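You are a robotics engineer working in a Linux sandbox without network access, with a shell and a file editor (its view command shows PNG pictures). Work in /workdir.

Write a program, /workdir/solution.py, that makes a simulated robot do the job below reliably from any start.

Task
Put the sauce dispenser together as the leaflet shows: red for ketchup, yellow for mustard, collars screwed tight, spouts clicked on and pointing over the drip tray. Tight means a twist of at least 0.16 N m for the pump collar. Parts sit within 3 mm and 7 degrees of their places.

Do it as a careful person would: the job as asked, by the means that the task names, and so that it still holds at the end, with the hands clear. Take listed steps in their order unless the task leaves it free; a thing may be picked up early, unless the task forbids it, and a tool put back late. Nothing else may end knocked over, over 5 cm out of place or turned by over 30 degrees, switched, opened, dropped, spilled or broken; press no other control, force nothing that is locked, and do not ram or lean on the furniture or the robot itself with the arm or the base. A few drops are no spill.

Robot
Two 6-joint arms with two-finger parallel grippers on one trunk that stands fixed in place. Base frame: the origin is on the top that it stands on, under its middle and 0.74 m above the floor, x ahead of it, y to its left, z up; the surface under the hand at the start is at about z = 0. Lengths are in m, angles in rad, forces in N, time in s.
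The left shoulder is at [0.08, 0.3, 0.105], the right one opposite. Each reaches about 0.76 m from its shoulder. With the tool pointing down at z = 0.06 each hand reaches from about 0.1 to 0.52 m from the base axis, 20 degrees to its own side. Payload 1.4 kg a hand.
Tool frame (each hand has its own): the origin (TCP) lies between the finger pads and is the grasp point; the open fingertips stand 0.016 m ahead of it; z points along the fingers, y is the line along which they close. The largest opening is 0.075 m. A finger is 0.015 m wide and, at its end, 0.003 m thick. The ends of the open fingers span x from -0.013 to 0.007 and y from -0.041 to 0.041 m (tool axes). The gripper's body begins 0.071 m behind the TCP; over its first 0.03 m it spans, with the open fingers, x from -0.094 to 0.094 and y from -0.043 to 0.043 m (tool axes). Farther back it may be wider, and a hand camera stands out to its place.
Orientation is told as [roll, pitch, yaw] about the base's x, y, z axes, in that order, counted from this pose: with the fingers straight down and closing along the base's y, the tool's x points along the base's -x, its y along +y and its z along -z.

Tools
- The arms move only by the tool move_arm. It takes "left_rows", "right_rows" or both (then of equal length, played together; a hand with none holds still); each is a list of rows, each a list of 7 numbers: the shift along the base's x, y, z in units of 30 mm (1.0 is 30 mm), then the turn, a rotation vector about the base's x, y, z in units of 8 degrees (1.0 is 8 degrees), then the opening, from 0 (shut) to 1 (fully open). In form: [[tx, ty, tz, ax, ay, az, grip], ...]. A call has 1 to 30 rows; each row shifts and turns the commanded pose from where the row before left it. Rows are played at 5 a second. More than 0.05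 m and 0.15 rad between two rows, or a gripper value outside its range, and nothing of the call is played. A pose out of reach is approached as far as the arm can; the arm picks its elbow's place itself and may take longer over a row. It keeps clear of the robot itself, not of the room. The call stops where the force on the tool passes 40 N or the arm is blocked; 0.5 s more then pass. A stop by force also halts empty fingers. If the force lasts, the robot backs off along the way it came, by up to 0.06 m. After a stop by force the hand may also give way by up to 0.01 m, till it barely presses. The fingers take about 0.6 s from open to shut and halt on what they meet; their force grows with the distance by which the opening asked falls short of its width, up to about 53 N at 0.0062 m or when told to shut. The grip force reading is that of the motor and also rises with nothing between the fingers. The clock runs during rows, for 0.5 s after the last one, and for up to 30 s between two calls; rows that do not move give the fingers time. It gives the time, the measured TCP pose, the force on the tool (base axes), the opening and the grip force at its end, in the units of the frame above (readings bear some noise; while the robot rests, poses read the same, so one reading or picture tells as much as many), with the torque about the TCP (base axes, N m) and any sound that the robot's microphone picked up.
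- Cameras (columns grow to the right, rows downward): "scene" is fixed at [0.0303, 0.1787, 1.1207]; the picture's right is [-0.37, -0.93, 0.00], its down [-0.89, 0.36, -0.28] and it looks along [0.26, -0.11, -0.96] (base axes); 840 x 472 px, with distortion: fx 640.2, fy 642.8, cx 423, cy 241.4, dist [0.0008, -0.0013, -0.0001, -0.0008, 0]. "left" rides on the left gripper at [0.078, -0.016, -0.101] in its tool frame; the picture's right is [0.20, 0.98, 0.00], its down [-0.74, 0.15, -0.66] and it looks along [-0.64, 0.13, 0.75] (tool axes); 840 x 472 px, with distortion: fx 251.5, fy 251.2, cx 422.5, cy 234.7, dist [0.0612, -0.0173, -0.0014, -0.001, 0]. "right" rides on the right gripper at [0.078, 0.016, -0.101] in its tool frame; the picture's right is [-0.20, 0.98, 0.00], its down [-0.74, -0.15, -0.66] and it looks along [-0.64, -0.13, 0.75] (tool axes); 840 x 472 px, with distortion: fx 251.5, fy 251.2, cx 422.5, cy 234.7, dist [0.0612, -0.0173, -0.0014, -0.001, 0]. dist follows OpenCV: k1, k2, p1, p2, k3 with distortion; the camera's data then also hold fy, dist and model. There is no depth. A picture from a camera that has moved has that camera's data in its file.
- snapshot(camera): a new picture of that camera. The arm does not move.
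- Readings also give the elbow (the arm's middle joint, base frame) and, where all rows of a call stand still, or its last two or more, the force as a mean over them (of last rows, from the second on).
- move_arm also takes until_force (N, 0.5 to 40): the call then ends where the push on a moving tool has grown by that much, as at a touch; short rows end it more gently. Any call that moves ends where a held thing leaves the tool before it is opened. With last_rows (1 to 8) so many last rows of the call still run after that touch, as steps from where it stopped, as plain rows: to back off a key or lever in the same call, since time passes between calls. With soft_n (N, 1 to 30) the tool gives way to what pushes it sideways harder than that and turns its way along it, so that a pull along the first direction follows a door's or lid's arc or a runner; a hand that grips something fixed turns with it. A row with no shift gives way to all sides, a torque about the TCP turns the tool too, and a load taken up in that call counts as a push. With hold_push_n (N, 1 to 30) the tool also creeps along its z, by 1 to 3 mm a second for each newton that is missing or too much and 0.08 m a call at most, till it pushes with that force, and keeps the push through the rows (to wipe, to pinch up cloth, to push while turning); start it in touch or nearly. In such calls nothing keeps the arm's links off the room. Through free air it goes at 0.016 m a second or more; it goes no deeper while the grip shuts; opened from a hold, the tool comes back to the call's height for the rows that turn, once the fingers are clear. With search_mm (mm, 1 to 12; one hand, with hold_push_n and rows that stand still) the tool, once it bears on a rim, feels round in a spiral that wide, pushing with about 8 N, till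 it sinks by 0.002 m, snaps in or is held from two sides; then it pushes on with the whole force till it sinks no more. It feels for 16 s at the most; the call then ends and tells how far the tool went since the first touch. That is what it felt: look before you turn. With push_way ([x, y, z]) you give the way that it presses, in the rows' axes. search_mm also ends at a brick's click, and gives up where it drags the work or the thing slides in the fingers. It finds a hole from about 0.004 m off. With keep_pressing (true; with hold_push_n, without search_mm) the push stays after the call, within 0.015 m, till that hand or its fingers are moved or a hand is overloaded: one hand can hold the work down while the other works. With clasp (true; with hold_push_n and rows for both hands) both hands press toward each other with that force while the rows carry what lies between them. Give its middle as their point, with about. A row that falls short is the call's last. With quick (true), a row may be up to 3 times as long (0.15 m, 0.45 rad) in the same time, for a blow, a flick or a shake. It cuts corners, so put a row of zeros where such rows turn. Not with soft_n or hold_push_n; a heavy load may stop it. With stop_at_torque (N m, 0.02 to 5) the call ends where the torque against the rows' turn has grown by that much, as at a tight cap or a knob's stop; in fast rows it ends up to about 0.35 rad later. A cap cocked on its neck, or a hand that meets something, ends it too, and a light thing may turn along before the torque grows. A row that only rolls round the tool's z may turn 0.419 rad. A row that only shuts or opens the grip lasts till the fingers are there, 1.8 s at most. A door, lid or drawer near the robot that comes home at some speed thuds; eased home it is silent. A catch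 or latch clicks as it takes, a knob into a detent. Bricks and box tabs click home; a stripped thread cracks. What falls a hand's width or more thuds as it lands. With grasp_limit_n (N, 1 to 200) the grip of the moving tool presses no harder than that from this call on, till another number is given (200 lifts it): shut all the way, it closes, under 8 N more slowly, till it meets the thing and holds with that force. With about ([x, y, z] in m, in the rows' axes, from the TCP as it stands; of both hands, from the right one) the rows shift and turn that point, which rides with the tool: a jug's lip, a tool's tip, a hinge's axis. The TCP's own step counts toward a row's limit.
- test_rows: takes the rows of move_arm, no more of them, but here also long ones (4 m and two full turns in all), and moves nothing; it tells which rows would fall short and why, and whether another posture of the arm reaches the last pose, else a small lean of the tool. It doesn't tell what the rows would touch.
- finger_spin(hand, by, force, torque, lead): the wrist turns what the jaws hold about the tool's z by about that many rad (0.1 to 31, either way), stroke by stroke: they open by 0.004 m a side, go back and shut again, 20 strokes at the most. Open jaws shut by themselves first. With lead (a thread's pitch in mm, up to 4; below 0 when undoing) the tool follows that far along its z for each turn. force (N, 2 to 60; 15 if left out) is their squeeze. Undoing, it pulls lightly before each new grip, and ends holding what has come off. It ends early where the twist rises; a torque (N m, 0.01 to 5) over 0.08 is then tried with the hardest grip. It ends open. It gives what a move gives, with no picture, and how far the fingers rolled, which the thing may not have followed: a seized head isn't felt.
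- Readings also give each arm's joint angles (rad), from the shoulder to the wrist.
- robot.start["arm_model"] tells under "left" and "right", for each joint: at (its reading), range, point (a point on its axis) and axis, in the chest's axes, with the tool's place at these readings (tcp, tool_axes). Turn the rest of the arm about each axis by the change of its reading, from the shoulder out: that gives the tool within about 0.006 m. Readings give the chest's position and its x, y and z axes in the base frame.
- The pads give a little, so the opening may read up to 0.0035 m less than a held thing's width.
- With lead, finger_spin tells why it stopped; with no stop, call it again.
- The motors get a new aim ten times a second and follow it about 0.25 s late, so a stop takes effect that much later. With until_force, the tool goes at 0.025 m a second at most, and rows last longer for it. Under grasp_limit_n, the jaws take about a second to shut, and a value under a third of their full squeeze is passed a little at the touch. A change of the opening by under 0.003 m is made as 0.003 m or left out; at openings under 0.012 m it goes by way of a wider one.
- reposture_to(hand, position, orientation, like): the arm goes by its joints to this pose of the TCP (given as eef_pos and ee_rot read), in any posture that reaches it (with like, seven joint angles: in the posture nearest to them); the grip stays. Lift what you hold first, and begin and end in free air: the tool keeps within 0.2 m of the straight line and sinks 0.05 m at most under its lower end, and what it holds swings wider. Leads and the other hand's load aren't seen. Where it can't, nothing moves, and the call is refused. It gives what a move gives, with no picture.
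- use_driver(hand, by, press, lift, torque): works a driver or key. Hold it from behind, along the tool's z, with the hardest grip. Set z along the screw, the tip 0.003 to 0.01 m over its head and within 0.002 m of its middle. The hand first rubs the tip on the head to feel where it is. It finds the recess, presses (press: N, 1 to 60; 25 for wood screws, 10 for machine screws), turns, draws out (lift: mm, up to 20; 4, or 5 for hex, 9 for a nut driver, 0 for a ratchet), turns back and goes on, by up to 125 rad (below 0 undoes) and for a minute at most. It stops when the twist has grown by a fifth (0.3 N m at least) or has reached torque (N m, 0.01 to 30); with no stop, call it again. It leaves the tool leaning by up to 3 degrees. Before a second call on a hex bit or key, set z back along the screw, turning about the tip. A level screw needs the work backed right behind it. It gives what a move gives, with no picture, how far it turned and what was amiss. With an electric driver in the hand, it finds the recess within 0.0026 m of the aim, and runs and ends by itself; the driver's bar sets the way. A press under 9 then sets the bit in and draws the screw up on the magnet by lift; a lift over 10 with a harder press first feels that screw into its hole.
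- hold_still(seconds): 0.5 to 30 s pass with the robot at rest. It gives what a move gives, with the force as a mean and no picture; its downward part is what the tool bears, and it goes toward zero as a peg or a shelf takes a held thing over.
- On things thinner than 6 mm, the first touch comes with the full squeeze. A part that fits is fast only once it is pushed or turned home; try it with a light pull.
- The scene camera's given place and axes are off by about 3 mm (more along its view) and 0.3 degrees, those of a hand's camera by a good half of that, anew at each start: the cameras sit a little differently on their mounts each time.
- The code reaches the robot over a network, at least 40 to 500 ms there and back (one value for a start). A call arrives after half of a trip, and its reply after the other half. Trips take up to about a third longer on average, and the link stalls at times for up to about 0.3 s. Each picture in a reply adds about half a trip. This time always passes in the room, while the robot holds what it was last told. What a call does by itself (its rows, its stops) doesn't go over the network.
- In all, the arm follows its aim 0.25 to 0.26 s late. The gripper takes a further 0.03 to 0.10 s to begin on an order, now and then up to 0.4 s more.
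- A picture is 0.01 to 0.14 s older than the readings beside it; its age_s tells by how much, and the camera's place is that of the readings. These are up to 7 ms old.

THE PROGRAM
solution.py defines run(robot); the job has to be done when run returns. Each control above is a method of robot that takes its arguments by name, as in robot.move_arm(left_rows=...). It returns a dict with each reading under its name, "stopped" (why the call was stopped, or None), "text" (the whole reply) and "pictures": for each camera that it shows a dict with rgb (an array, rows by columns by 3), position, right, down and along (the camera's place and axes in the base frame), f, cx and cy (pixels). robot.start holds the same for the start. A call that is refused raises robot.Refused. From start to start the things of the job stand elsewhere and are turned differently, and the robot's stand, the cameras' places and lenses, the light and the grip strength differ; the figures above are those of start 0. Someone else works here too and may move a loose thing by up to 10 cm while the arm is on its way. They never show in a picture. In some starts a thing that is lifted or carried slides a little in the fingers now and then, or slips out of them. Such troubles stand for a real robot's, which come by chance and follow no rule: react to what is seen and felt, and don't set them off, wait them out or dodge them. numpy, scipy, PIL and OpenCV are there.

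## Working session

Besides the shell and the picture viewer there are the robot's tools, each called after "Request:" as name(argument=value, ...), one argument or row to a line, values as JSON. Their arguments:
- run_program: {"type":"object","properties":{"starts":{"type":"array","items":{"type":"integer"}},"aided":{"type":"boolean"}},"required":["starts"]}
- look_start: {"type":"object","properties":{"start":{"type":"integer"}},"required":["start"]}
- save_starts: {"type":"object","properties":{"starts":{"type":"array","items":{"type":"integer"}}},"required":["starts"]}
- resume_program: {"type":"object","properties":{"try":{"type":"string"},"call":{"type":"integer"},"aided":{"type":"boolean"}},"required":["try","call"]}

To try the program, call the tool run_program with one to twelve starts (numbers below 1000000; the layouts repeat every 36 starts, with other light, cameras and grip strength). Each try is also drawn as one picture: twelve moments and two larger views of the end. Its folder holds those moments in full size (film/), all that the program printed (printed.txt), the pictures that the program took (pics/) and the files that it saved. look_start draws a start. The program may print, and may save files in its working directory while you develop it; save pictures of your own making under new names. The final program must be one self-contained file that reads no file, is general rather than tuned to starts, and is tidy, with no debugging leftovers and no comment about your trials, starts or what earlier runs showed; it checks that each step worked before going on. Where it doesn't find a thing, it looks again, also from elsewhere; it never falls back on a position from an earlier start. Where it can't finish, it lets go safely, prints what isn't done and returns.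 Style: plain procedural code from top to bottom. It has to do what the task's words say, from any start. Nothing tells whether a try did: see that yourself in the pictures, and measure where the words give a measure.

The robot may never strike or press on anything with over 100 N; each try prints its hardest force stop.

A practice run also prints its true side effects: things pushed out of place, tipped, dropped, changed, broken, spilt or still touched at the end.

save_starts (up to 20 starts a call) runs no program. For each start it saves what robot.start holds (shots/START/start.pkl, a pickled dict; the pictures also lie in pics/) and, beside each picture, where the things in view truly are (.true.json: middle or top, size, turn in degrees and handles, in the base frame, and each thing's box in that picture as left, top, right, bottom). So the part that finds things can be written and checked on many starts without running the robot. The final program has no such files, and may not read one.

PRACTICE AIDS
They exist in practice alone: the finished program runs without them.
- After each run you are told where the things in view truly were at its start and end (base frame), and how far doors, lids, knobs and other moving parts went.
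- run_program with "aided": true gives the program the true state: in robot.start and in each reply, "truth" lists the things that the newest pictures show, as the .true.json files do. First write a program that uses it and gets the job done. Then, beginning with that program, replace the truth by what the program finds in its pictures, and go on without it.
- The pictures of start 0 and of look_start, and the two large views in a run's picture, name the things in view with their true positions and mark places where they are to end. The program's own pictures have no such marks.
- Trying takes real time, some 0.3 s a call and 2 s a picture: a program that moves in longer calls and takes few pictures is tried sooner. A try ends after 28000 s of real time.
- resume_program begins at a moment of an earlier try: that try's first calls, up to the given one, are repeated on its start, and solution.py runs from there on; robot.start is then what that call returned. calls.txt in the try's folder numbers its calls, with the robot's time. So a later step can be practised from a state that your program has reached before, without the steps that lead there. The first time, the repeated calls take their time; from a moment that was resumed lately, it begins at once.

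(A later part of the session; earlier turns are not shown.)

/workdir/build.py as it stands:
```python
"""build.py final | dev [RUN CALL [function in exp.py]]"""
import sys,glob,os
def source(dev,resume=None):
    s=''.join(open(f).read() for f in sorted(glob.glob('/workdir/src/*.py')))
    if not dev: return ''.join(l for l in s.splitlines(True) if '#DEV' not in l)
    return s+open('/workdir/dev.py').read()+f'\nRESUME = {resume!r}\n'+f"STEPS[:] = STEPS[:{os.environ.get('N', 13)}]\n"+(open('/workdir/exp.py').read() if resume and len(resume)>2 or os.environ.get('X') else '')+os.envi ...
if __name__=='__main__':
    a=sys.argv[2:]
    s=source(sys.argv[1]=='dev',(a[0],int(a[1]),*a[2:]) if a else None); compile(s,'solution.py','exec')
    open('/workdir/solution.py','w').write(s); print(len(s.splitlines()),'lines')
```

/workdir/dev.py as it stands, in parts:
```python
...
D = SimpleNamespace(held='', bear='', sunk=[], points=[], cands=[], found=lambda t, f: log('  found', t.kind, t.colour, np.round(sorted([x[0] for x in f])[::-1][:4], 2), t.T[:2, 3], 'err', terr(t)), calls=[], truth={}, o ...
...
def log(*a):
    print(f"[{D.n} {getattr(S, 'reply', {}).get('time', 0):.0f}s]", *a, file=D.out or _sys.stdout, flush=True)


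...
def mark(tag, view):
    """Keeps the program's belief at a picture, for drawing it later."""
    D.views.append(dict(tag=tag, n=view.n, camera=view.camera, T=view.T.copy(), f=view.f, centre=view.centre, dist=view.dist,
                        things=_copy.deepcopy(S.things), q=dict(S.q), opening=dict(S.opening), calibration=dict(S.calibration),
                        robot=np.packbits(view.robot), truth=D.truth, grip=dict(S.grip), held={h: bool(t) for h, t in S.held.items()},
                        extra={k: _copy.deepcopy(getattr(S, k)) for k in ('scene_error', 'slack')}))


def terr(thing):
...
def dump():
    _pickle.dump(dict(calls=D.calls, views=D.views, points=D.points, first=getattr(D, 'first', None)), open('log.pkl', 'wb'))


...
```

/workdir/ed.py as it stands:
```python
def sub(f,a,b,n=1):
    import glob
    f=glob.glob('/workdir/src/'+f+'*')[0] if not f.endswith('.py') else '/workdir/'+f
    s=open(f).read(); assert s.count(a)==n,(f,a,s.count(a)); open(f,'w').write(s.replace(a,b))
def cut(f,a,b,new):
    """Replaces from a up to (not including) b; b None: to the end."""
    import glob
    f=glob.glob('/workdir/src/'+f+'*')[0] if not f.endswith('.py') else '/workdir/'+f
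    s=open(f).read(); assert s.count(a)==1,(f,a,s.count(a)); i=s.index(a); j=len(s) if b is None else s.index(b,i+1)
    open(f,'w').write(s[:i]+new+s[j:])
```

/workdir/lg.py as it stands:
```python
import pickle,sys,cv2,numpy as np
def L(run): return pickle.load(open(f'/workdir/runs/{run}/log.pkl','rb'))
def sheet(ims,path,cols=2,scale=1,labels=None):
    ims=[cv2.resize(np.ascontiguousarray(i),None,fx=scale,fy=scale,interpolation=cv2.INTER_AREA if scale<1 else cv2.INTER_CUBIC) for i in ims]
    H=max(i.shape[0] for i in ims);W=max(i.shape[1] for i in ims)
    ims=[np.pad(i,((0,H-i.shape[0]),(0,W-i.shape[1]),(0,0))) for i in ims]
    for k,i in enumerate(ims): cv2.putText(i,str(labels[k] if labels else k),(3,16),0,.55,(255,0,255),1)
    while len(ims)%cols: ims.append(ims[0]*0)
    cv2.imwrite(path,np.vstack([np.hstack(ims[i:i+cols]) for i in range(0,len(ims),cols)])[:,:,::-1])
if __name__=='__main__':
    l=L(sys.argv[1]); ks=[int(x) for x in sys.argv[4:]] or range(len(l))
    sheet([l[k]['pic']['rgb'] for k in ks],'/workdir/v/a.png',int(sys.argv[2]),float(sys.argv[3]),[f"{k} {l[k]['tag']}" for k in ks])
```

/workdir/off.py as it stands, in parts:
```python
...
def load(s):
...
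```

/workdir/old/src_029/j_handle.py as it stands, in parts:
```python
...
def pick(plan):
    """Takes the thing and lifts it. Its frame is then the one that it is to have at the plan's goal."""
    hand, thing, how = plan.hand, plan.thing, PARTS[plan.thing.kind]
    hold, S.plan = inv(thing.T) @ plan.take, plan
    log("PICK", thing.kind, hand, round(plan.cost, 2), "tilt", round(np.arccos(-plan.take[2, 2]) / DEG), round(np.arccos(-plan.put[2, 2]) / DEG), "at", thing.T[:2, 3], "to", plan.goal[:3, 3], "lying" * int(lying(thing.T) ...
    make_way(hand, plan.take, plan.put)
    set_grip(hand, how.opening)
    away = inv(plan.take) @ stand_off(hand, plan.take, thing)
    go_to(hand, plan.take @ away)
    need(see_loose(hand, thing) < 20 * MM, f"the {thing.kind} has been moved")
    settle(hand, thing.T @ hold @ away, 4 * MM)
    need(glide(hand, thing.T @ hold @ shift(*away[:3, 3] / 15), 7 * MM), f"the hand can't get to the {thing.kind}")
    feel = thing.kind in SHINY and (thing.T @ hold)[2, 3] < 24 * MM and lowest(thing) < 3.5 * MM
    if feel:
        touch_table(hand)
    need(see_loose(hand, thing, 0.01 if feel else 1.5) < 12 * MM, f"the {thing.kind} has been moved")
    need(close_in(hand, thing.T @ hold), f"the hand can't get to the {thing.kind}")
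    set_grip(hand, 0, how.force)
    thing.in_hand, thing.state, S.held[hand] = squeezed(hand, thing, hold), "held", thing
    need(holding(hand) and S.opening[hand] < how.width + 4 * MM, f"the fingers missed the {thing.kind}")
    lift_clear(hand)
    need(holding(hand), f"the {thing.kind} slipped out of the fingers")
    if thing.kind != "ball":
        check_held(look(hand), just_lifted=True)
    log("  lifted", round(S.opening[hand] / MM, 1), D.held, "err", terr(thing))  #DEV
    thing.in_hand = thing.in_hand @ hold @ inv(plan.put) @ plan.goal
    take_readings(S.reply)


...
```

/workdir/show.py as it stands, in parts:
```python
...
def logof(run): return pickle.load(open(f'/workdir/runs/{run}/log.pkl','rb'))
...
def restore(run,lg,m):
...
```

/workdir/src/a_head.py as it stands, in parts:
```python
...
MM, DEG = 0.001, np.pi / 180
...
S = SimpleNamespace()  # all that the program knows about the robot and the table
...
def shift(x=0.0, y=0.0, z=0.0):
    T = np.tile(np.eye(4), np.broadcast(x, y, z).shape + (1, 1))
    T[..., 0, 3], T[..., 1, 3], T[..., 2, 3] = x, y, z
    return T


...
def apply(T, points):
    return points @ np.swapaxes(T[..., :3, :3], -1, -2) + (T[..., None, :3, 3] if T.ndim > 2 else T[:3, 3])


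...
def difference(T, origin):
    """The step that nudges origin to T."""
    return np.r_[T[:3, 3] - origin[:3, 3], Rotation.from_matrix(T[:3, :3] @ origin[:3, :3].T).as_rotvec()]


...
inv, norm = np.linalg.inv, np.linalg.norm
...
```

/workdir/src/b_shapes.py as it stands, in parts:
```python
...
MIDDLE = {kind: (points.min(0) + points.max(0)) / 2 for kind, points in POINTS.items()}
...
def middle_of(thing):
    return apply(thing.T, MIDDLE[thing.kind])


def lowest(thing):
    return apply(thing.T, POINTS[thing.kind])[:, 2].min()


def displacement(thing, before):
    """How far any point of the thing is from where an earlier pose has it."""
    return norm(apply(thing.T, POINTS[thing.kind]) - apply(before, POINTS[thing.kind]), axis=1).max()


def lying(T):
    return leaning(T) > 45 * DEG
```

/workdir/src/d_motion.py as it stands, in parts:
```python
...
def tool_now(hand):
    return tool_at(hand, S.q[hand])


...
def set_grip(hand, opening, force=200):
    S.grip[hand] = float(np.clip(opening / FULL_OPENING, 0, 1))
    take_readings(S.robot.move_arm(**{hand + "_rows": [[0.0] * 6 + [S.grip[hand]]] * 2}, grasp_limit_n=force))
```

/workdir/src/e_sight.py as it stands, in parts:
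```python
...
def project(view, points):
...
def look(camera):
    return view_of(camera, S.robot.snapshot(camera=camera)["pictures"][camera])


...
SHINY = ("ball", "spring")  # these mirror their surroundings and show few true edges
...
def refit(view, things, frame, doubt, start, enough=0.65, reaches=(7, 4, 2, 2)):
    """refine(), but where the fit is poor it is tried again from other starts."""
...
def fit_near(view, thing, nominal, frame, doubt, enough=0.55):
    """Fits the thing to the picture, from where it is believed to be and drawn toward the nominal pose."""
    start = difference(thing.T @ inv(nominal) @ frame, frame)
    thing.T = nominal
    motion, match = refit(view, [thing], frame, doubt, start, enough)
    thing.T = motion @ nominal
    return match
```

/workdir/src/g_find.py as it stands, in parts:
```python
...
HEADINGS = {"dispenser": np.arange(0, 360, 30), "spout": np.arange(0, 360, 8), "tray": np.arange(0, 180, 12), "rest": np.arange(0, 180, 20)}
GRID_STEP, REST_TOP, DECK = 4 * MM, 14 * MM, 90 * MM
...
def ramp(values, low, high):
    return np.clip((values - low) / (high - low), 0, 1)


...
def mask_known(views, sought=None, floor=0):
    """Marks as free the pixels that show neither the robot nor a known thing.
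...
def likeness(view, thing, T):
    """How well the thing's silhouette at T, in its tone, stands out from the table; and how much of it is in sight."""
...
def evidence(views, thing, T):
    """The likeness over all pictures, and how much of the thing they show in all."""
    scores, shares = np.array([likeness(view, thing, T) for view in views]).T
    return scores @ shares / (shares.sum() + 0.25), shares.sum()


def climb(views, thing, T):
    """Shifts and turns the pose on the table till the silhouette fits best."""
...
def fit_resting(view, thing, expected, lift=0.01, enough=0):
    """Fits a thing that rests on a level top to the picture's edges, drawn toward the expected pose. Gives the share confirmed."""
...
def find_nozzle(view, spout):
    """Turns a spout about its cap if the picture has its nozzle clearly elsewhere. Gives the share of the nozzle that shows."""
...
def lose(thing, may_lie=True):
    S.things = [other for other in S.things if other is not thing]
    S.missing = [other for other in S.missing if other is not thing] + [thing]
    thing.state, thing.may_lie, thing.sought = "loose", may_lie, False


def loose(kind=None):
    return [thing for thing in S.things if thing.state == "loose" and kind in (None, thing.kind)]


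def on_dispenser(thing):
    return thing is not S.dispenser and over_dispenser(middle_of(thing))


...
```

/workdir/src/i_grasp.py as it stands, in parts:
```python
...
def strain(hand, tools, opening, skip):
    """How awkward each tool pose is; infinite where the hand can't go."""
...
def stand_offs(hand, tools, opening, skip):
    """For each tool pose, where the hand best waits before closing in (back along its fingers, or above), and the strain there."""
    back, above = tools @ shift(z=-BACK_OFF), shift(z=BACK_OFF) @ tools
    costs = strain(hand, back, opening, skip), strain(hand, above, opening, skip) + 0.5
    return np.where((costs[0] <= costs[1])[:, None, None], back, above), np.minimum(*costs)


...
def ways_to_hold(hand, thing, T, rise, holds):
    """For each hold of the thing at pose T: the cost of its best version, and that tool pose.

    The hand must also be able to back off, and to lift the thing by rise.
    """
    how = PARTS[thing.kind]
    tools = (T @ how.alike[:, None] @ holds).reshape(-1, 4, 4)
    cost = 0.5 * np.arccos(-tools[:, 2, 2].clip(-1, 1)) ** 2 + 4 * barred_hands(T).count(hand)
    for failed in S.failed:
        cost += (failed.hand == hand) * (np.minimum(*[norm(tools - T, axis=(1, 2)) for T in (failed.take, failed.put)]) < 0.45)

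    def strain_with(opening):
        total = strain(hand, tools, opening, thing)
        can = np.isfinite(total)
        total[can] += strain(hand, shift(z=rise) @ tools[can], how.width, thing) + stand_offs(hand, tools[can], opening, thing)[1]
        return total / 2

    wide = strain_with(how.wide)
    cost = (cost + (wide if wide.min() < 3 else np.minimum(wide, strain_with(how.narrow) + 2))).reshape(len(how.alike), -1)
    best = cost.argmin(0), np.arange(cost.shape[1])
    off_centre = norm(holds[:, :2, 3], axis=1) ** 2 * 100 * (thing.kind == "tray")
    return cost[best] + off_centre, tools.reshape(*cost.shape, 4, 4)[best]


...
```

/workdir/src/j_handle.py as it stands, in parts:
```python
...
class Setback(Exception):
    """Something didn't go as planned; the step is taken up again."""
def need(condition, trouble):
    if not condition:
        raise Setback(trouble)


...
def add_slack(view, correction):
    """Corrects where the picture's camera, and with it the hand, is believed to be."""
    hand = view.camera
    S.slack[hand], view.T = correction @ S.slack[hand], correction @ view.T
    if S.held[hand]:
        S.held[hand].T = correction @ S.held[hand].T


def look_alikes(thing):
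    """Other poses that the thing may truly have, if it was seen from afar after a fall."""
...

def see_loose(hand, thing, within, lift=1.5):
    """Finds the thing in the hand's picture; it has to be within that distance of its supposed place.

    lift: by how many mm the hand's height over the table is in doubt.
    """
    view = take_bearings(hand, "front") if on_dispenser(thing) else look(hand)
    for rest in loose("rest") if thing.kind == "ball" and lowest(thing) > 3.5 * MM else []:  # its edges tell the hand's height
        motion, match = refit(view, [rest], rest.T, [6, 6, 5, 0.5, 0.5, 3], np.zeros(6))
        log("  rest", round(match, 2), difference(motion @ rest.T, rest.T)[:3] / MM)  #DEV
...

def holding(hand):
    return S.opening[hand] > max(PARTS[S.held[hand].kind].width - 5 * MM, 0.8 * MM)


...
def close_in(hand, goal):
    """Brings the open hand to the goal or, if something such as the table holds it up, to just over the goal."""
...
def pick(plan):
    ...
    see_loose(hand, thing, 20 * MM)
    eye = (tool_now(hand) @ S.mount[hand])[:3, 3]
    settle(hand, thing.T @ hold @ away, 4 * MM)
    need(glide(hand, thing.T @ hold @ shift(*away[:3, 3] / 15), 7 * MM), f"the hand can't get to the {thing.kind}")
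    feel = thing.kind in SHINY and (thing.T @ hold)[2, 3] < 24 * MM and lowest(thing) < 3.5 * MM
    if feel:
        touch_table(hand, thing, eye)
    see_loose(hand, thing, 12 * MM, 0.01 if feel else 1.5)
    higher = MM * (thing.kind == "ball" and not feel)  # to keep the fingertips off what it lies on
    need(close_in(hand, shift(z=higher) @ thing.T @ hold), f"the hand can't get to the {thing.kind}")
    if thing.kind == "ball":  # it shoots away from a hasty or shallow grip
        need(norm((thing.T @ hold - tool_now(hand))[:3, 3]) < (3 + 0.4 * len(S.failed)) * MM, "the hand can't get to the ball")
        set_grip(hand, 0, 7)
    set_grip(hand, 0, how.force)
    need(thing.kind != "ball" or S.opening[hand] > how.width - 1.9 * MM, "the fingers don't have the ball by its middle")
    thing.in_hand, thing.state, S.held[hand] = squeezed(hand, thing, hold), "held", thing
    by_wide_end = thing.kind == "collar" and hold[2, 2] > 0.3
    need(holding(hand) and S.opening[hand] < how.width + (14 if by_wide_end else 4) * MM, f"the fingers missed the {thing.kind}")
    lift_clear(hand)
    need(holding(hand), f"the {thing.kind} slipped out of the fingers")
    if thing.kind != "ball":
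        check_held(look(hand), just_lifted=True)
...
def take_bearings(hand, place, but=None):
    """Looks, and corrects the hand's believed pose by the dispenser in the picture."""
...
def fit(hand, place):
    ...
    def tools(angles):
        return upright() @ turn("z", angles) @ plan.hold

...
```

```bash
cd /workdir && cat > t22.py <<'EOF'
from show import *
import re
kind=sys.argv[1]; rows=[]
for d in sorted(glob.glob('runs/05[0-6]*'))[int(sys.argv[2])::2]:
    if d[5:8]=='054': continue
    run=d[5:]; lg=logof(run); vs={m['n']:m for m in lg['views'] if m['tag']=='loose'}; second=False; lift=1.5
    for l in open(d+'/dbg.txt'):
        if 'PICK' in l or 'DRAG' in l: second=False; lift=1.5
        if ' touched ' in l: lift=.01
        m=re.match(r'\[(\d+) \d+s\]   loose '+kind+r' (\S+) (\S+) \[(.*?)\]',l)
        if not m: continue
        n=int(m.group(1)); sh=np.array(m.group(4).split(),float)*MM
        if n not in vs: continue
        v=restore(run,lg,vs[n]); t=min((t for t in S.things if t.kind==kind),key=lambda t:norm(middle_of(t)-apply(v.T,np.array([0,0,.13]))))
        if on_dispenser(t) or lying(t.T): continue
        old=t.T; start=shift(*-sh)@old; mask_known([v],t); r=middle_of(t)-v.T[:3,3]; ang=np.degrees(np.arccos(-r[2]/norm(r)))
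        u=lambda T: project(v,apply(T,MIDDLE[kind]))
        c=climb([v],t,start); sc=evidence([v],t,c)[0]; t.T=c; m1=fit_resting(v,t,c,lift); T1=t.T; s1=evidence([v],t,T1)[0]
        t.T=start; m2=fit_resting(v,t,start,lift); T2=t.T; s2=evidence([v],t,T2)[0]
        rows.append((run,n,int(second),round(ang),float(m.group(2)),float(m.group(3)),sc,s1,m1,s2,m2,norm((T1-start)[:2,3])/MM,norm((T1-old)[:2,3])/MM,norm((T2-old)[:2,3])/MM)); second=True
pickle.dump(rows,open(f'/tmp/rows_{kind}{sys.argv[2]}.pkl','wb'))
EOF
for k in ball spring; do python3 t22.py $k 0 & python3 t22.py $k 1; wait; done; cat > t23.py <<'EOF'
import pickle,numpy as np,sys
for kind in ('ball','spring'):
    rows=sum((pickle.load(open(f'/tmp/rows_{kind}{k}.pkl','rb')) for k in (0,1)),[])
    a=np.array([r[2:] for r in rows],float)
    print(kind,len(rows),'old',a[:,2:4].mean(0).round(2),'climbed',a[:,4].mean().round(2),'fit from climb',a[:,5:7].mean(0).round(2),'from start',a[:,7:9].mean(0).round(2),'moves',np.percentile(a[:,10],[50,90]).round(1))
    for r in sorted(rows,key=lambda r:r[3]):
        if r[12]>3.5 or r[4]+r[5]<.75: print('  ',*r[:4],'old',*r[4:6],'| climb %.2f fit %.2f %.2f | start %.2f %.2f | T1-start %.0f T1-old %.0f T2-old %.0f'%r[6:])
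EOF
python3 t23.py
```

```text
ball 239 old [0.52 0.55] climbed 0.58 fit from climb [0.57 0.58] from start [0.49 0.54] moves [0.6 4.2]
   056_start149 240 1 30 old 0.22 0.34 | climb 0.22 fit 0.21 0.39 | start 0.24 0.57 | T1-start 2 T1-old 1 T2-old 2
   055_start164 253 0 45 old 0.0 0.0 | climb 0.00 fit 0.00 0.00 | start 0.00 0.00 | T1-start 0 T1-old 0 T2-old 0
   056_start164 250 0 47 old 0.31 0.34 | climb 0.71 fit 0.67 0.72 | start 0.26 0.25 | T1-start 9 T1-old 5 T2-old 1
   056_start56 227 0 47 old 0.23 0.27 | climb 0.72 fit 0.67 0.56 | start 0.33 0.29 | T1-start 8 T1-old 5 T2-old 1
   050_start128 229 0 48 old 0.37 0.43 | climb 0.71 fit 0.70 0.55 | start 0.55 0.48 | T1-start 9 T1-old 4 T2-old 1
   056_start20 492 0 48 old 0.08 0.31 | climb 0.72 fit 0.70 0.55 | start 0.12 0.12 | T1-start 10 T1-old 9 T2-old 1
   056_start20 574 0 48 old 0.0 0.01 | climb 0.00 fit 0.00 0.01 | start 0.00 0.01 | T1-start 0 T1-old 0 T2-old 0
   056_start20 651 0 48 old 0.3 0.38 | climb 0.71 fit 0.68 0.69 | start 0.25 0.34 | T1-start 10 T1-old 6 T2-old 1
   056_start20 225 0 50 old 0.05 0.31 | climb 0.71 fit 0.69 0.66 | start 0.10 0.24 | T1-start 10 T1-old 10 T2-old 1
   056_start92 289 0 53 old 0.28 0.3 | climb 0.72 fit 0.71 0.54 | start 0.38 0.41 | T1-start 9 T1-old 6 T2-old 1
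   055_start170 232 0 55 old 0.43 0.37 | climb 0.72 fit 0.66 0.70 | start 0.30 0.30 | T1-start 9 T1-old 5 T2-old 2
   051_start134 246 0 58 old 0.3 0.31 | climb 0.70 fit 0.65 0.48 | start 0.34 0.28 | T1-start 9 T1-old 7 T2-old 0
   056_start92 217 0 60 old 0.0 0.04 | climb 0.00 fit 0.00 0.08 | start -0.11 0.15 | T1-start 26 T1-old 7 T2-old 30
   056_start164 220 0 61 old 0.01 0.1 | climb 0.02 fit 0.01 0.08 | start -0.10 0.21 | T1-start 23 T1-old 0 T2-old 23
   056_start20 304 0 62 old 0.0 0.04 | climb 0.00 fit 0.00 0.04 | start 0.00 0.04 | T1-start 0 T1-old 0 T2-old 0
   056_start56 198 0 63 old 0.49 0.43 | climb 0.58 fit 0.59 0.52 | start 0.50 0.38 | T1-start 4 T1-old 4 T2-old 0
   056_start92 299 1 64 old 0.32 0.26 | climb 0.68 fit 0.68 0.62 | start 0.30 0.20 | T1-start 8 T1-old 7 T2-old 0
   050_start126 250 0 65 old 0.51 0.66 | climb 0.63 fit 0.59 0.63 | start 0.53 0.66 | T1-start 6 T1-old 4 T2-old 1
   052_start139 249 1 65 old 0.4 0.52 | climb 0.66 fit 0.66 0.70 | start 0.31 0.59 | T1-start 7 T1-old 6 T2-old 1
   050_start124 217 1 68 old 0.43 0.32 | climb 0.64 fit 0.64 0.54 | start 0.42 0.46 | T1-start 7 T1-old 7 T2-old 1
   055_start164 365 1 68 old 0.2 0.48 | climb 0.67 fit 0.67 0.59 | start 0.20 0.55 | T1-start 11 T1-old 10 T2-old 0
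   055_start166 304 1 68 old 0.31 0.75 | climb 0.57 fit 0.55 0.50 | start 0.31 0.74 | T1-start 6 T1-old 7 T2-old 0
   055_start167 207 1 68 old 0.36 0.5 | climb 0.65 fit 0.62 0.34 | start 0.36 0.52 | T1-start 3 T1-old 5 T2-old 0
   056_start151 397 0 69 old 0.16 0.13 | climb 0.18 fit 0.16 0.32 | start 0.15 0.16 | T1-start 5 T1-old 4 T2-old 0
   055_start164 374 0 71 old 0.0 0.0 | climb 0.00 fit -0.00 0.00 | start -0.09 0.10 | T1-start 28 T1-old 2 T2-old 28
   053_start151 480 0 71 old 0.22 0.4 | climb 0.23 fit 0.22 0.36 | start 0.09 0.32 | T1-start 13 T1-old 0 T2-old 12
   053_start151 524 1 73 old 0.29 0.51 | climb 0.40 fit 0.40 0.43 | start 0.26 0.50 | T1-start 6 T1-old 7 T2-old 1
   050_start126 259 1 74 old 0.32 0.31 | climb 0.32 fit 0.32 0.41 | start 0.32 0.34 | T1-start 3 T1-old 2 T2-old 1
   055_start164 344 1 74 old 0.35 0.43 | climb 0.62 fit 0.62 0.55 | start 0.34 0.43 | T1-start 10 T1-old 9 T2-old 0
   056_start149 273 1 74 old 0.42 0.64 | climb 0.47 fit 0.46 0.49 | start 0.42 0.63 | T1-start 6 T1-old 5 T2-old 0
   051_start132 255 1 76 old 0.23 0.44 | climb 0.35 fit 0.34 0.50 | start 0.23 0.49 | T1-start 7 T1-old 8 T2-old 0
   055_start168 245 1 77 old 0.15 0.48 | climb 0.31 fit 0.30 0.48 | start 0.16 0.59 | T1-start 9 T1-old 10 T2-old 2
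   050_start125 256 1 77 old 0.18 0.32 | climb 0.30 fit 0.30 0.43 | start 0.18 0.34 | T1-start 9 T1-old 9 T2-old 0
   053_start151 487 1 80 old 0.0 0.29 | climb 0.00 fit 0.00 0.16 | start 0.00 0.36 | T1-start 8 T1-old 8 T2-old 1
   056_start151 485 1 80 old 0.21 0.35 | climb 0.26 fit 0.26 0.63 | start 0.16 0.40 | T1-start 8 T1-old 5 T2-old 5
   053_start151 474 1 83 old 0.22 0.32 | climb 0.22 fit 0.22 0.32 | start 0.00 0.56 | T1-start 14 T1-old 0 T2-old 14
   056_start151 312 1 83 old 0.24 0.18 | climb 0.24 fit 0.24 0.26 | start 0.10 0.45 | T1-start 12 T1-old 0 T2-old 14
spring 173 old [0.5 0.7] climbed 0.5 fit from climb [0.5  0.71] from start [0.49 0.71] moves [0.2 1.1]
   050_start124 334 0 20 old 0.24 0.36 | climb 0.32 fit 0.31 0.57 | start 0.25 0.23 | T1-start 12 T1-old 5 T2-old 3
   052_start140 265 0 43 old 0.0 0.1 | climb 0.00 fit 0.00 0.11 | start 0.00 0.11 | T1-start 2 T1-old 0 T2-old 0
   052_start138 383 0 46 old 0.0 0.07 | climb 0.00 fit 0.00 0.13 | start -0.01 0.28 | T1-start 15 T1-old 0 T2-old 14
   051_start131 346 0 54 old 0.36 0.64 | climb 0.46 fit 0.44 0.82 | start 0.36 0.54 | T1-start 11 T1-old 9 T2-old 0
   055_start167 320 0 55 old 0.45 0.51 | climb 0.54 fit 0.54 0.88 | start 0.42 0.61 | T1-start 9 T1-old 5 T2-old 2
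   055_start168 301 0 71 old 0.22 0.19 | climb 0.23 fit 0.22 0.20 | start 0.04 0.15 | T1-start 39 T1-old 3 T2-old 39
   053_start148 259 0 72 old 0.3 0.52 | climb 0.31 fit 0.31 0.44 | start 0.30 0.55 | T1-start 10 T1-old 7 T2-old 1
   051_start132 335 1 74 old 0.25 0.54 | climb 0.26 fit 0.26 0.53 | start 0.26 0.54 | T1-start 8 T1-old 5 T2-old 4
   053_start148 479 0 76 old 0.23 0.4 | climb 0.28 fit 0.26 0.37 | start 0.21 0.55 | T1-start 10 T1-old 7 T2-old 3
   050_start124 327 1 81 old 0.2 0.45 | climb 0.23 fit 0.22 0.55 | start 0.15 0.58 | T1-start 11 T1-old 4 T2-old 16
```

```bash
cd /workdir && cat > e.py <<'EOF'
from ed import *
cut('j_', 'def see_loose(', 'def holding(', '''def fit_loose(view, thing, lift):
    """Fits a thing on the table to a close picture, both from where it is believed to be and from where its silhouette is."""
    fits = []
    for start, handicap in [(thing.T, 0)] + [(other, 0.1) for other in look_alikes(thing)]:
        thing.T = climb([view], thing, start)
        expected = start if displacement(thing, start) < 12 * MM and thing.kind not in SHINY else thing.T
        for thing.T, expected, enough in ((thing.T, expected, 0), (start, start, 0 if thing.kind in SHINY else 0.55)):
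            merit = match = fit_resting(view, thing, expected, lift, enough) - handicap
            if thing.kind in SHINY:  # its edges are unsure, and so is its silhouette with more than the table behind it
                merit += 1.5 * max(evidence([view], thing, thing.T)[0], 0.3) + 0.1 * (expected is start)
            fits.append((merit, match, thing.T))
    D.fits = [(round(m, 2), T[:2, 3]) for m, _, T in fits]  #DEV
    _, match, thing.T = max(fits, key=lambda fit: fit[0])
    return match


def see_loose(hand, thing, within, lift=1.5):
    """Finds the thing in the hand's picture; it has to be within that distance of its supposed place.

    lift: by how many mm the hand's height over the table is in doubt.
    """
    view = take_bearings(hand, "front") if on_dispenser(thing) else look(hand)
    for rest in loose("rest") if thing.kind == "ball" and lowest(thing) > 3.5 * MM else []:  # its edges tell the hand's height
        motion, match = refit(view, [rest], rest.T, [6, 6, 5, 0.5, 0.5, 3], np.zeros(6))
        log("  rest", round(match, 2), difference(motion @ rest.T, rest.T)[:3] / MM)  #DEV
        if match > 0.55 and norm(difference(motion @ rest.T, rest.T)[:3]) < 15 * MM:
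            add_slack(view, inv(motion))
            lift = 0.3
    supposed, ray = thing.T, middle_of(thing) - view.T[:3, 3]
    find_nozzle(view, thing)
    before, floor = thing.T, lowest(thing)
    if on_dispenser(thing) and thing.kind != "ball":
        score = match = fit_near(view, thing, before, before, [3, 3, 3, 3, 3, 2 if thing.kind in HEADINGS else 0.01])
    else:
        mask_known([view], thing)
        if likeness(view, thing, before)[1] < 0.25 or thing.kind == "ball" and -ray[2] < 0.25 * norm(ray):  # too poor a view to tell
            return need(displacement(thing, supposed) < within, f"the {thing.kind} has been moved")
        match = fit_loose(view, thing, lift)
        score = evidence([view], thing, thing.T)[0]
        level = shift(z=floor - lowest(thing))
        add_slack(view, level)
        thing.T = level @ thing.T
    log("  loose", thing.kind, round(score, 2), round(match, 2), difference(thing.T, before)[:3] / MM, "err", terr(thing))  #DEV
    mark("loose", view)  #DEV
    if score + match < 0.45 or match < 0.3 and thing.kind not in SHINY:
        S.ghosts.append((thing.kind, before[:3, 3]))
        lose(thing)
        raise Setback(f"the {thing.kind} is no longer where it was")
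    if displacement(thing, supposed) > within:
        if thing.kind == "tray" or match < 0.6 and thing.kind not in SHINY:  # it takes a view of the whole to be sure
            lose(thing)
        raise Setback(f"the {thing.kind} has been moved")


''')
sub('j_', '''        for thing.T, expected, enough in ((thing.T, expected, 0), (start, start, 0 if thing.kind in SHINY else 0.55)):
            merit''', '''        for first, expected, enough in ((thing.T, expected, 0), (start, start, 0 if thing.kind in SHINY else 0.55)):
            thing.T = first
            merit''')
sub('j_', '''    if thing.kind == "ball":  # it shoots away from a hasty or shallow grip
        need(norm((thing.T @ hold - tool_now(hand))[:3, 3]) < (3 + 0.4 * len(S.failed)) * MM, "the hand can't get to the ball")
        set_grip(hand, 0, 7)
''', '''    if thing.kind == "ball" and feel:  # it would shoot away from a hasty grip that misses its middle
        set_grip(hand, 0, 7)
''')
sub('j_', '''    higher = MM * (thing.kind == "ball" and not feel)  # to keep the fingertips off what it lies on
    need(close_in(hand, shift(z=higher) @ thing.T @ hold),''', '''    need(close_in(hand, thing.T @ hold),''')
sub('i_', '''    costs = strain(hand, back, opening, skip), strain(hand, above, opening, skip) + 0.5
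''', '''    bias = -0.5 if skip and skip.kind == "ball" else 0.5  # a ball's place is best seen from above
    costs = strain(hand, back, opening, skip), strain(hand, above, opening, skip) + bias
''')
sub('i_', '''    return np.where((costs[0] <= costs[1])[:, None, None], back, above), np.minimum(*costs)''',
 '''    return np.where((costs[0] <= costs[1])[:, None, None], back, above), np.minimum(*costs) - min(bias, 0)''')
sub('i_', '''    for failed in S.failed:
        cost +=''', '''    if thing.kind == "ball" and T[2, 3] < DECK:  # a camera that looks along the table can't tell how far away it is
        cost += 1.5 * ramp(-tools[:, 2, :3] @ S.mount[hand][:3, 3], -0.055, -0.01)
    for failed in S.failed:
        cost +=''')
EOF
python3 e.py; python3 - <<'EOF'
import numpy as np
for t in range(0,61,6):
    a=np.radians(t); print(t, round(.101*np.cos(a)-.078*np.sin(a),3), end=' | ')
EOF
grep -n "DECK" src/*.py | head -3; grep -h "loose ball" runs/05[0-6]*/dbg.txt | sed 's/.*ball \S* \S* \[//; s/\].*//' | awk '{printf "%d\n", sqrt($1*$1+$2*$2)}' | sort -n | uniq -c | tr '\n' ';'
```

```text
0 0.101 | 6 0.092 | 12 0.083 | 18 0.072 | 24 0.061 | 30 0.048 | 36 0.036 | 42 0.023 | 48 0.01 | 54 -0.004 | 60 -0.017 | src/g_find.py:9:GRID_STEP, REST_TOP, DECK = 4 * MM, 14 * MM, 90 * MM
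src/g_find.py:10:DISPENSER_TOP = HULLS["dispenser"][0][HULLS["dispenser"][0][:, 2] > DECK - MM]
src/g_find.py:160:    return 0.25 * (T[0, 3] < 0.03) + 0.25 * bool(barred_hands(T)) + 0.12 * (0.3 < abs(T[2, 2]) < 0.9) + 0.15 * (T[2, 3] > DECK - MM)
     59 0;     59 1;     59 2;     27 3;     12 4;      5 5;      3 6;      1 8;      1 10;      2 12;      4 13;      1 14;      1 15;      1 17;      1 19;      1 23;      1 28;      1 29;
```

```bash
cd /workdir && N=7 python3 build.py dev
```

```text
2838 lines
```

Request:
run_program(
  starts=[164,20,92,200,143,151,149,168,125],
  aided=true,
)

```text
start 164: the program ran to its end; ended at 564 s after 388 calls; force stops 0; side effects: none; picture: runs/057_start164/film.png
truly, at the start (base frame, m): sauce dispenser middle [0.375, 0.164, 0.052], turned -89.0 degrees; drip tray middle [0.206, 0.326, 0.011], turned -63.0 degrees; pump barrel middle [0.277, 0.545, 0.049], turned -167.0 degrees; valve ball middle [0.486, -0.112, 0.024], turned 86.0 degrees; pump spring middle [0.303, 0.349, 0.02], turned -92.0 degrees; pump plunger middle [0.552, -0.067, 0.04], turned 111.0 degrees; pump barrel middle [0.47, -0.244, 0.049], turned -100.0 degrees; valve ball middle [0.543, -0.257, 0.01], turned 0.0 degrees; pump spring middle [0.577, 0.104, 0.02], turned 88.0 degrees; pump plunger middle [0.506, 0.255, 0.04], turned 19.0 degrees; pump collar middle [0.53, 0.176, 0.02], turned -54.0 degrees; pump spout middle [0.206, 0.136, 0.015], turned -63.0 degrees; pump collar middle [0.284, -0.176, 0.02], turned 177.0 degrees; pump spout middle [0.217, -0.032, 0.015], turned -4.0 degrees; ball rest middle [0.453, -0.081, 0.007], turned -69.0 degrees; leaflet middle [0.721, 0.143, 0.133], turned -89.0 degrees
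truly, at the end (base frame, m): sauce dispenser middle [0.375, 0.164, 0.052], turned -89.0 degrees; drip tray middle [0.323, 0.163, 0.015], turned 91.0 degrees; pump barrel middle [0.406, 0.225, 0.078], turned 127.0 degrees; pump spring middle [0.406, 0.225, 0.075], turned -147.0 degrees; pump plunger middle [0.552, -0.067, 0.04], turned 111.0 degrees; pump barrel middle [0.407, 0.105, 0.078], turned -55.0 degrees; pump spring middle [0.407, 0.104, 0.075], turned 30.0 degrees; pump plunger middle [0.506, 0.255, 0.04], turned 19.0 degrees; pump collar middle [0.53, 0.176, 0.02], turned -54.0 degrees; pump spout middle [0.206, 0.136, 0.015], turned -63.0 degrees; pump collar middle [0.284, -0.176, 0.02], turned 177.0 degrees; pump spout middle [0.217, -0.032, 0.015], turned -4.0 degrees
The dispenser is put together.

start 20: the program ran to its end; ended at 626 s after 441 calls; force stops 0; side effects: none; picture: runs/057_start20/film.png
truly, at the start (base frame, m): sauce dispenser middle [0.375, 0.164, 0.052], turned -89.0 degrees; drip tray middle [0.206, 0.326, 0.011], turned -63.0 degrees; pump barrel middle [0.277, 0.545, 0.049], turned -167.0 degrees; valve ball middle [0.486, -0.112, 0.024], turned 86.0 degrees; pump spring middle [0.303, 0.349, 0.02], turned -92.0 degrees; pump plunger middle [0.552, -0.067, 0.04], turned 111.0 degrees; pump barrel middle [0.47, -0.244, 0.049], turned -100.0 degrees; valve ball middle [0.543, -0.257, 0.01], turned 0.0 degrees; pump spring middle [0.577, 0.104, 0.02], turned 88.0 degrees; pump plunger middle [0.506, 0.255, 0.04], turned 19.0 degrees; pump collar middle [0.53, 0.176, 0.02], turned -54.0 degrees; pump spout middle [0.206, 0.136, 0.015], turned -63.0 degrees; pump collar middle [0.284, -0.176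, 0.02], turned 177.0 degrees; pump spout middle [0.217, -0.032, 0.015], turned -4.0 degrees; ball rest middle [0.453, -0.081, 0.007], turned -69.0 degrees; leaflet middle [0.721, 0.143, 0.133], turned -89.0 degrees
truly, at the end (base frame, m): sauce dispenser middle [0.375, 0.164, 0.052], turned -89.0 degrees; drip tray middle [0.323, 0.165, 0.015], turned 91.0 degrees; pump barrel middle [0.406, 0.224, 0.078], turned 134.0 degrees; pump spring middle [0.405, 0.225, 0.075], turned -136.0 degrees; pump plunger middle [0.552, -0.067, 0.04], turned 111.0 degrees; pump barrel middle [0.407, 0.103, 0.078], turned -48.0 degrees; pump spring middle [0.407, 0.103, 0.075], turned 12.0 degrees; pump plunger middle [0.506, 0.255, 0.04], turned 19.0 degrees; pump collar middle [0.53, 0.176, 0.02], turned -54.0 degrees; pump spout middle [0.206, 0.136, 0.015], turned -63.0 degrees; pump collar middle [0.284, -0.176, 0.02], turned 177.0 degrees; pump spout middle [0.217, -0.032, 0.015], turned -4.0 degrees
The dispenser is put together.

start 92: the program ran to its end; ended at 558 s after 436 calls; force stops 0; side effects: none; picture: runs/057_start92/film.png
truly, at the start (base frame, m): sauce dispenser middle [0.375, 0.164, 0.052], turned -89.0 degrees; drip tray middle [0.206, 0.326, 0.011], turned -63.0 degrees; pump barrel middle [0.277, 0.545, 0.049], turned -167.0 degrees; valve ball middle [0.486, -0.112, 0.024], turned 86.0 degrees; pump spring middle [0.303, 0.349, 0.02], turned -92.0 degrees; pump plunger middle [0.552, -0.067, 0.04], turned 111.0 degrees; pump barrel middle [0.47, -0.244, 0.049], turned -100.0 degrees; valve ball middle [0.543, -0.257, 0.01], turned 0.0 degrees; pump spring middle [0.577, 0.104, 0.02], turned 88.0 degrees; pump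 plunger middle [0.506, 0.255, 0.04], turned 19.0 degrees; pump collar middle [0.53, 0.176, 0.02], turned -54.0 degrees; pump spout middle [0.206, 0.136, 0.015], turned -63.0 degrees; pump collar middle [0.284, -0.176, 0.02], turned 177.0 degrees; pump spout middle [0.217, -0.032, 0.015], turned -4.0 degrees; ball rest middle [0.453, -0.081, 0.007], turned -69.0 degrees; leaflet middle [0.721, 0.143, 0.133], turned -89.0 degrees
truly, at the end (base frame, m): sauce dispenser middle [0.375, 0.164, 0.052], turned -89.0 degrees; drip tray middle [0.323, 0.163, 0.015], turned 91.0 degrees; pump barrel middle [0.406, 0.225, 0.078], turned 132.0 degrees; pump spring middle [0.406, 0.225, 0.075], turned -137.0 degrees; pump plunger middle [0.552, -0.067, 0.04], turned 111.0 degrees; pump barrel middle [0.407, 0.104, 0.078], turned -48.0 degrees; pump spring middle [0.407, 0.105, 0.075], turned 22.0 degrees; pump plunger middle [0.506, 0.255, 0.04], turned 19.0 degrees; pump collar middle [0.53, 0.176, 0.02], turned -54.0 degrees; pump spout middle [0.206, 0.136, 0.015], turned -63.0 degrees; pump collar middle [0.284, -0.176, 0.02], turned 177.0 degrees; pump spout middle [0.217, -0.032, 0.015], turned -4.0 degrees
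The dispenser is put together.

start 200: the program ran to its end; ended at 598 s after 406 calls; force stops 0; side effects: none; picture: runs/057_start200/film.png
truly, at the start (base frame, m): sauce dispenser middle [0.375, 0.164, 0.052], turned -89.0 degrees; drip tray middle [0.206, 0.326, 0.011], turned -63.0 degrees; pump barrel middle [0.277, 0.545, 0.049], turned -167.0 degrees; valve ball middle [0.486, -0.112, 0.024], turned 86.0 degrees; pump spring middle [0.303, 0.349, 0.02], turned -92.0 degrees; pump plunger middle [0.552, -0.067, 0.04], turned 111.0 degrees; pump barrel middle [0.47, -0.244, 0.049], turned -100.0 degrees; valve ball middle [0.543, -0.257, 0.01], turned 0.0 degrees; pump spring middle [0.577, 0.104, 0.02], turned 88.0 degrees; pump plunger middle [0.506, 0.255, 0.04], turned 19.0 degrees; pump collar middle [0.53, 0.176, 0.02], turned -54.0 degrees; pump spout middle [0.206, 0.136, 0.015], turned -63.0 degrees; pump collar middle [0.284, -0.176, 0.02], turned 177.0 degrees; pump spout middle [0.217, -0.032, 0.015], turned -4.0 degrees; ball rest middle [0.453, -0.081, 0.007], turned -69.0 degrees; leaflet middle [0.721, 0.143, 0.133], turned -89.0 degrees
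truly, at the end (base frame, m): sauce dispenser middle [0.375, 0.164, 0.052], turned -89.0 degrees; drip tray middle [0.323, 0.163, 0.015], turned 91.0 degrees; pump barrel middle [0.406, 0.225, 0.078], turned 131.0 degrees; pump spring middle [0.405, 0.225, 0.075], turned -139.0 degrees; pump plunger middle [0.552, -0.067, 0.04], turned 111.0 degrees; pump barrel middle [0.407, 0.105, 0.078], turned -58.0 degrees; pump spring middle [0.407, 0.106, 0.075], turned 60.0 degrees; pump plunger middle [0.506, 0.255, 0.04], turned 19.0 degrees; pump collar middle [0.53, 0.176, 0.02], turned -54.0 degrees; pump spout middle [0.206, 0.136, 0.015], turned -63.0 degrees; pump collar middle [0.284, -0.176, 0.02], turned 177.0 degrees; pump spout middle [0.217, -0.032, 0.015], turned -4.0 degrees
Setback: the spring is no longer where it was
The dispenser is put together.

start 143: the program ran to its end; ended at 529 s after 383 calls; force stops 0; side effects: none; picture: runs/057_start143/film.png
truly, at the start (base frame, m): sauce dispenser middle [0.374, 0.132, 0.052], turned -50.0 degrees; drip tray middle [0.553, 0.165, 0.011], turned -91.0 degrees; pump barrel middle [0.292, 0.515, 0.049], turned -45.0 degrees; valve ball middle [0.479, -0.2, 0.024], turned -3.0 degrees; pump spring middle [0.196, 0.205, 0.02], turned -134.0 degrees; pump plunger middle [0.206, -0.103, 0.04], turned -172.0 degrees; pump barrel middle [0.402, -0.089, 0.049], turned -76.0 degrees; valve ball middle [0.531, -0.137, 0.01], turned -78.0 degrees; pump spring middle [0.545, -0.032, 0.02], turned 166.0 degrees; pump plunger middle [0.612, 0.44, 0.04], turned 168.0 degrees; pump collar middle [0.414, 0.477, 0.02], turned -91.0 degrees; pump spout middle [0.385, 0.354, 0.015], turned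 -18.0 degrees; pump collar middle [0.443, -0.283, 0.02], turned -60.0 degrees; pump spout middle [0.304, -0.183, 0.015], turned -105.0 degrees; ball rest middle [0.471, -0.157, 0.007], turned -89.0 degrees; leaflet middle [0.71, 0.104, 0.133], turned -94.0 degrees
truly, at the end (base frame, m): sauce dispenser middle [0.374, 0.132, 0.052], turned -50.0 degrees; drip tray middle [0.334, 0.099, 0.015], turned -50.0 degrees; pump barrel middle [0.359, 0.198, 0.078], turned -101.0 degrees; pump spring middle [0.358, 0.198, 0.075], turned -161.0 degrees; pump plunger middle [0.206, -0.103, 0.04], turned -172.0 degrees; pump barrel middle [0.436, 0.106, 0.078], turned -52.0 degrees; pump spring middle [0.435, 0.107, 0.075], turned 158.0 degrees; pump plunger middle [0.612, 0.44, 0.04], turned 168.0 degrees; pump collar middle [0.414, 0.477, 0.02], turned -91.0 degrees; pump spout middle [0.385, 0.354, 0.015], turned -18.0 degrees; pump collar middle [0.443, -0.283, 0.02], turned -60.0 degrees; pump spout middle [0.304, -0.183, 0.015], turned -105.0 degrees
The dispenser is put together.

start 151: the program ran to its end; ended at 596 s after 397 calls; force stops 0; side effects: none; picture: runs/057_start151/film.png
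truly, at the start (base frame, m): sauce dispenser middle [0.333, 0.298, 0.052], turned 9.0 degrees; drip tray middle [0.779, 0.31, 0.011], turned -37.0 degrees; pump barrel middle [0.614, 0.352, 0.049], turned -150.0 degrees; valve ball middle [0.272, -0.183, 0.01], turned -46.0 degrees; pump spring middle [0.46, 0.172, 0.02], turned -87.0 degrees; pump plunger middle [0.554, 0.076, 0.04], turned -136.0 degrees; pump barrel middle [0.232, -0.246, 0.049], turned -28.0 degrees; valve ball middle [0.438, -0.054, 0.01], turned -57.0 degrees; pump spring middle [0.267, 0.066, 0.02], turned -13.0 degrees; pump plunger middle [0.559, 0.191, 0.04], turned 92.0 degrees; pump collar middle [0.631, 0.502, 0.02], turned 103.0 degrees; pump spout middle [0.437, 0.512, 0.015], turned -148.0 degrees; pump collar middle [0.469, 0.017, 0.02], turned 129.0 degrees; pump spout middle [0.149, -0.038, 0.015], turned -39.0 degrees; ball rest middle [0.297, -0.099, 0.007], turned -135.0 degrees; yellow mustard refill middle [0.233, -0.516, 0.13], turned -130.0 degrees
truly, at the end (base frame, m): sauce dispenser middle [0.333, 0.298, 0.052], turned 9.0 degrees; drip tray middle [0.339, 0.247, 0.015], turned 10.0 degrees; pump barrel middle [0.268, 0.32, 0.078], turned -138.0 degrees; valve ball middle [0.267, 0.319, 0.043], turned 40.0 degrees; pump spring middle [0.386, 0.338, 0.075], turned -60.0 degrees; pump plunger middle [0.554, 0.076, 0.04], turned -136.0 degrees; pump barrel middle [0.386, 0.339, 0.078], turned 71.0 degrees; valve ball middle [0.386, 0.339, 0.043], turned 98.0 degrees; pump spring middle [0.268, 0.32, 0.075], turned 43.0 degrees; pump plunger middle [0.559, 0.191, 0.04], turned 92.0 degrees; pump collar middle [0.631, 0.502, 0.02], turned 103.0 degrees; pump spout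 middle [0.437, 0.512, 0.015], turned -148.0 degrees; pump collar middle [0.469, 0.017, 0.02], turned 129.0 degrees; pump spout middle [0.149, -0.038, 0.015], turned -39.0 degrees; yellow mustard refill middle [0.233, -0.516, 0.13], turned -130.0 degrees
Setback: the tray is no longer where it was
The dispenser is put together.

start 149: the program ran to its end; ended at 681 s after 414 calls; force stops 0; side effects: none; picture: runs/057_start149/film.png
truly, at the start (base frame, m): sauce dispenser middle [0.375, 0.015, 0.052], turned -89.0 degrees; drip tray middle [0.485, 0.363, 0.011], turned -168.0 degrees; pump barrel middle [0.249, 0.229, 0.049], turned -66.0 degrees; valve ball middle [0.475, -0.147, 0.01], turned -148.0 degrees; pump spring middle [0.481, 0.272, 0.02], turned -44.0 degrees; pump plunger middle [0.267, -0.263, 0.04], turned 170.0 degrees; pump barrel middle [0.38, -0.176, 0.049], turned 31.0 degrees; valve ball middle [0.527, 0.049, 0.01], turned -119.0 degrees; pump spring middle [0.252, -0.039, 0.02], turned -98.0 degrees; pump plunger middle [0.172, 0.153, 0.04], turned -47.0 degrees; pump collar middle [0.424, 0.198, 0.02], turned -176.0 degrees; pump spout middle [0.519, 0.131, 0.015], turned 2.0 degrees; pump collar middle [0.277, -0.397, 0.02], turned -173.0 degrees; pump spout middle [0.523, -0.033, 0.015], turned 0.0 degrees; ball rest middle [0.48, -0.26, 0.007], turned -90.0 degrees; leaflet middle [0.686, 0.05, 0.133], turned -86.0 degrees
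truly, at the end (base frame, m): sauce dispenser middle [0.375, 0.015, 0.052], turned -89.0 degrees; drip tray middle [0.323, 0.013, 0.015], turned 92.0 degrees; pump barrel middle [0.404, 0.076, 0.078], turned -107.0 degrees; pump spring middle [0.408, -0.044, 0.075], turned -75.0 degrees; pump plunger middle [0.267, -0.263, 0.04], turned 170.0 degrees; pump barrel middle [0.408, -0.043, 0.078], turned 44.0 degrees; pump spring middle [0.404, 0.076, 0.075], turned -84.0 degrees; pump plunger middle [0.172, 0.153, 0.04], turned -47.0 degrees; pump collar middle [0.424, 0.198, 0.02], turned -176.0 degrees; pump spout middle [0.519, 0.131, 0.015], turned 2.0 degrees; pump collar middle [0.277, -0.397, 0.02], turned -173.0 degrees; pump spout middle [0.523, -0.033, 0.015], turned 0.0 degrees
The dispenser is put together.

start 168: the program ran to its end; ended at 612 s after 374 calls; force stops 0; side effects: none; picture: runs/057_start168/film.png
truly, at the start (base frame, m): sauce dispenser middle [0.289, 0.114, 0.052], turned -117.0 degrees; drip tray middle [0.525, 0.34, 0.011], turned -102.0 degrees; pump barrel middle [0.434, 0.304, 0.049], turned -69.0 degrees; valve ball middle [0.553, 0.128, 0.01], turned -35.0 degrees; pump spring middle [0.356, 0.568, 0.02], turned 94.0 degrees; pump plunger middle [0.385, -0.141, 0.04], turned 65.0 degrees; pump barrel middle [0.312, -0.087, 0.049], turned -150.0 degrees; valve ball middle [0.513, -0.07, 0.01], turned -97.0 degrees; pump spring middle [0.579, -0.018, 0.02], turned -149.0 degrees; pump plunger middle [0.334, 0.289, 0.04], turned -28.0 degrees; pump collar middle [0.424, 0.456, 0.02], turned -155.0 degrees; pump collar middle [0.59, -0.178, 0.02], turned -67.0 degrees; pump spout middle [0.475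, 0.073, 0.015], turned 163.0 degrees; ball rest middle [0.48, -0.16, 0.007], turned -90.0 degrees; leaflet middle [0.713, 0.171, 0.133], turned -91.0 degrees; yellow mustard refill middle [0.73, -0.5, 0.13], turned -85.0 degrees
truly, at the end (base frame, m): sauce dispenser middle [0.289, 0.114, 0.052], turned -117.0 degrees; drip tray middle [0.243, 0.138, 0.015], turned -117.0 degrees; pump barrel middle [0.344, 0.153, 0.078], turned -96.0 degrees; valve ball middle [0.289, 0.045, 0.043], turned 48.0 degrees; pump spring middle [0.344, 0.152, 0.075], turned 25.0 degrees; pump plunger middle [0.385, -0.141, 0.04], turned 65.0 degrees; pump barrel middle [0.289, 0.045, 0.078], turned -142.0 degrees; pump spring middle [0.289, 0.045, 0.075], turned -111.0 degrees; pump plunger middle [0.334, 0.289, 0.04], turned -28.0 degrees; pump collar middle [0.424, 0.456, 0.02], turned -155.0 degrees; pump spout middle [0.161, 0.36, 0.015], turned -82.0 degrees; pump collar middle [0.59, -0.178, 0.02], turned -67.0 degrees; pump spout middle [0.475, 0.073, 0.015], turned 163.0 degrees
The dispenser is put together.

start 125: the program ran to its end; ended at 736 s after 620 calls; force stops 0; side effects: none; picture: runs/057_start125/film.png
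truly, at the start (base frame, m): sauce dispenser middle [0.359, 0.03, 0.052], turned -90.0 degrees; drip tray middle [0.541, 0.234, 0.011], turned -76.0 degrees; pump barrel middle [0.557, 0.474, 0.049], turned -1.0 degrees; valve ball middle [0.353, -0.146, 0.01], turned 11.0 degrees; pump spring middle [0.196, 0.329, 0.02], turned 39.0 degrees; pump plunger middle [0.553, -0.039, 0.04], turned 7.0 degrees; pump barrel middle [0.212, -0.075, 0.049], turned -37.0 degrees; valve ball middle [0.559, 0.049, 0.01], turned 53.0 degrees; pump spring middle [0.481, 0.028, 0.02], turned 9.0 degrees; pump plunger middle [0.402, 0.36, 0.04], turned -97.0 degrees; pump collar middle [0.323, 0.321, 0.02], turned -65.0 degrees; pump spout middle [0.233, 0.203, 0.015], turned -100.0 degrees; pump collar middle [0.179, -0.167, 0.02], turned 4.0 degrees; pump spout middle [0.538, -0.128, 0.015], turned 37.0 degrees; ball rest middle [0.48, -0.26, 0.007], turned -90.0 degrees; leaflet middle [0.709, 0.084, 0.133], turned -92.0 degrees
truly, at the end (base frame, m): sauce dispenser middle [0.358, 0.03, 0.052], turned -90.0 degrees; drip tray middle [0.306, 0.029, 0.015], turned -90.0 degrees; pump barrel middle [0.389, -0.029, 0.078], turned -59.0 degrees; pump spring middle [0.389, 0.091, 0.075], turned 68.0 degrees; pump plunger middle [0.553, -0.039, 0.04], turned 7.0 degrees; pump barrel middle [0.389, 0.091, 0.078], turned 3.0 degrees; valve ball middle [0.389, -0.029, 0.043], turned 76.0 degrees; pump spring middle [0.389, -0.028, 0.075], turned 14.0 degrees; pump plunger middle [0.402, 0.36, 0.04], turned -97.0 degrees; pump collar middle [0.323, 0.321, 0.02], turned -65.0 degrees; pump spout middle [0.233, 0.203, 0.015], turned -100.0 degrees; pump collar middle [0.179, -0.167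, 0.02], turned 4.0 degrees; pump spout middle [0.538, -0.128, 0.015], turned 37.0 degrees
The dispenser is put together.
```

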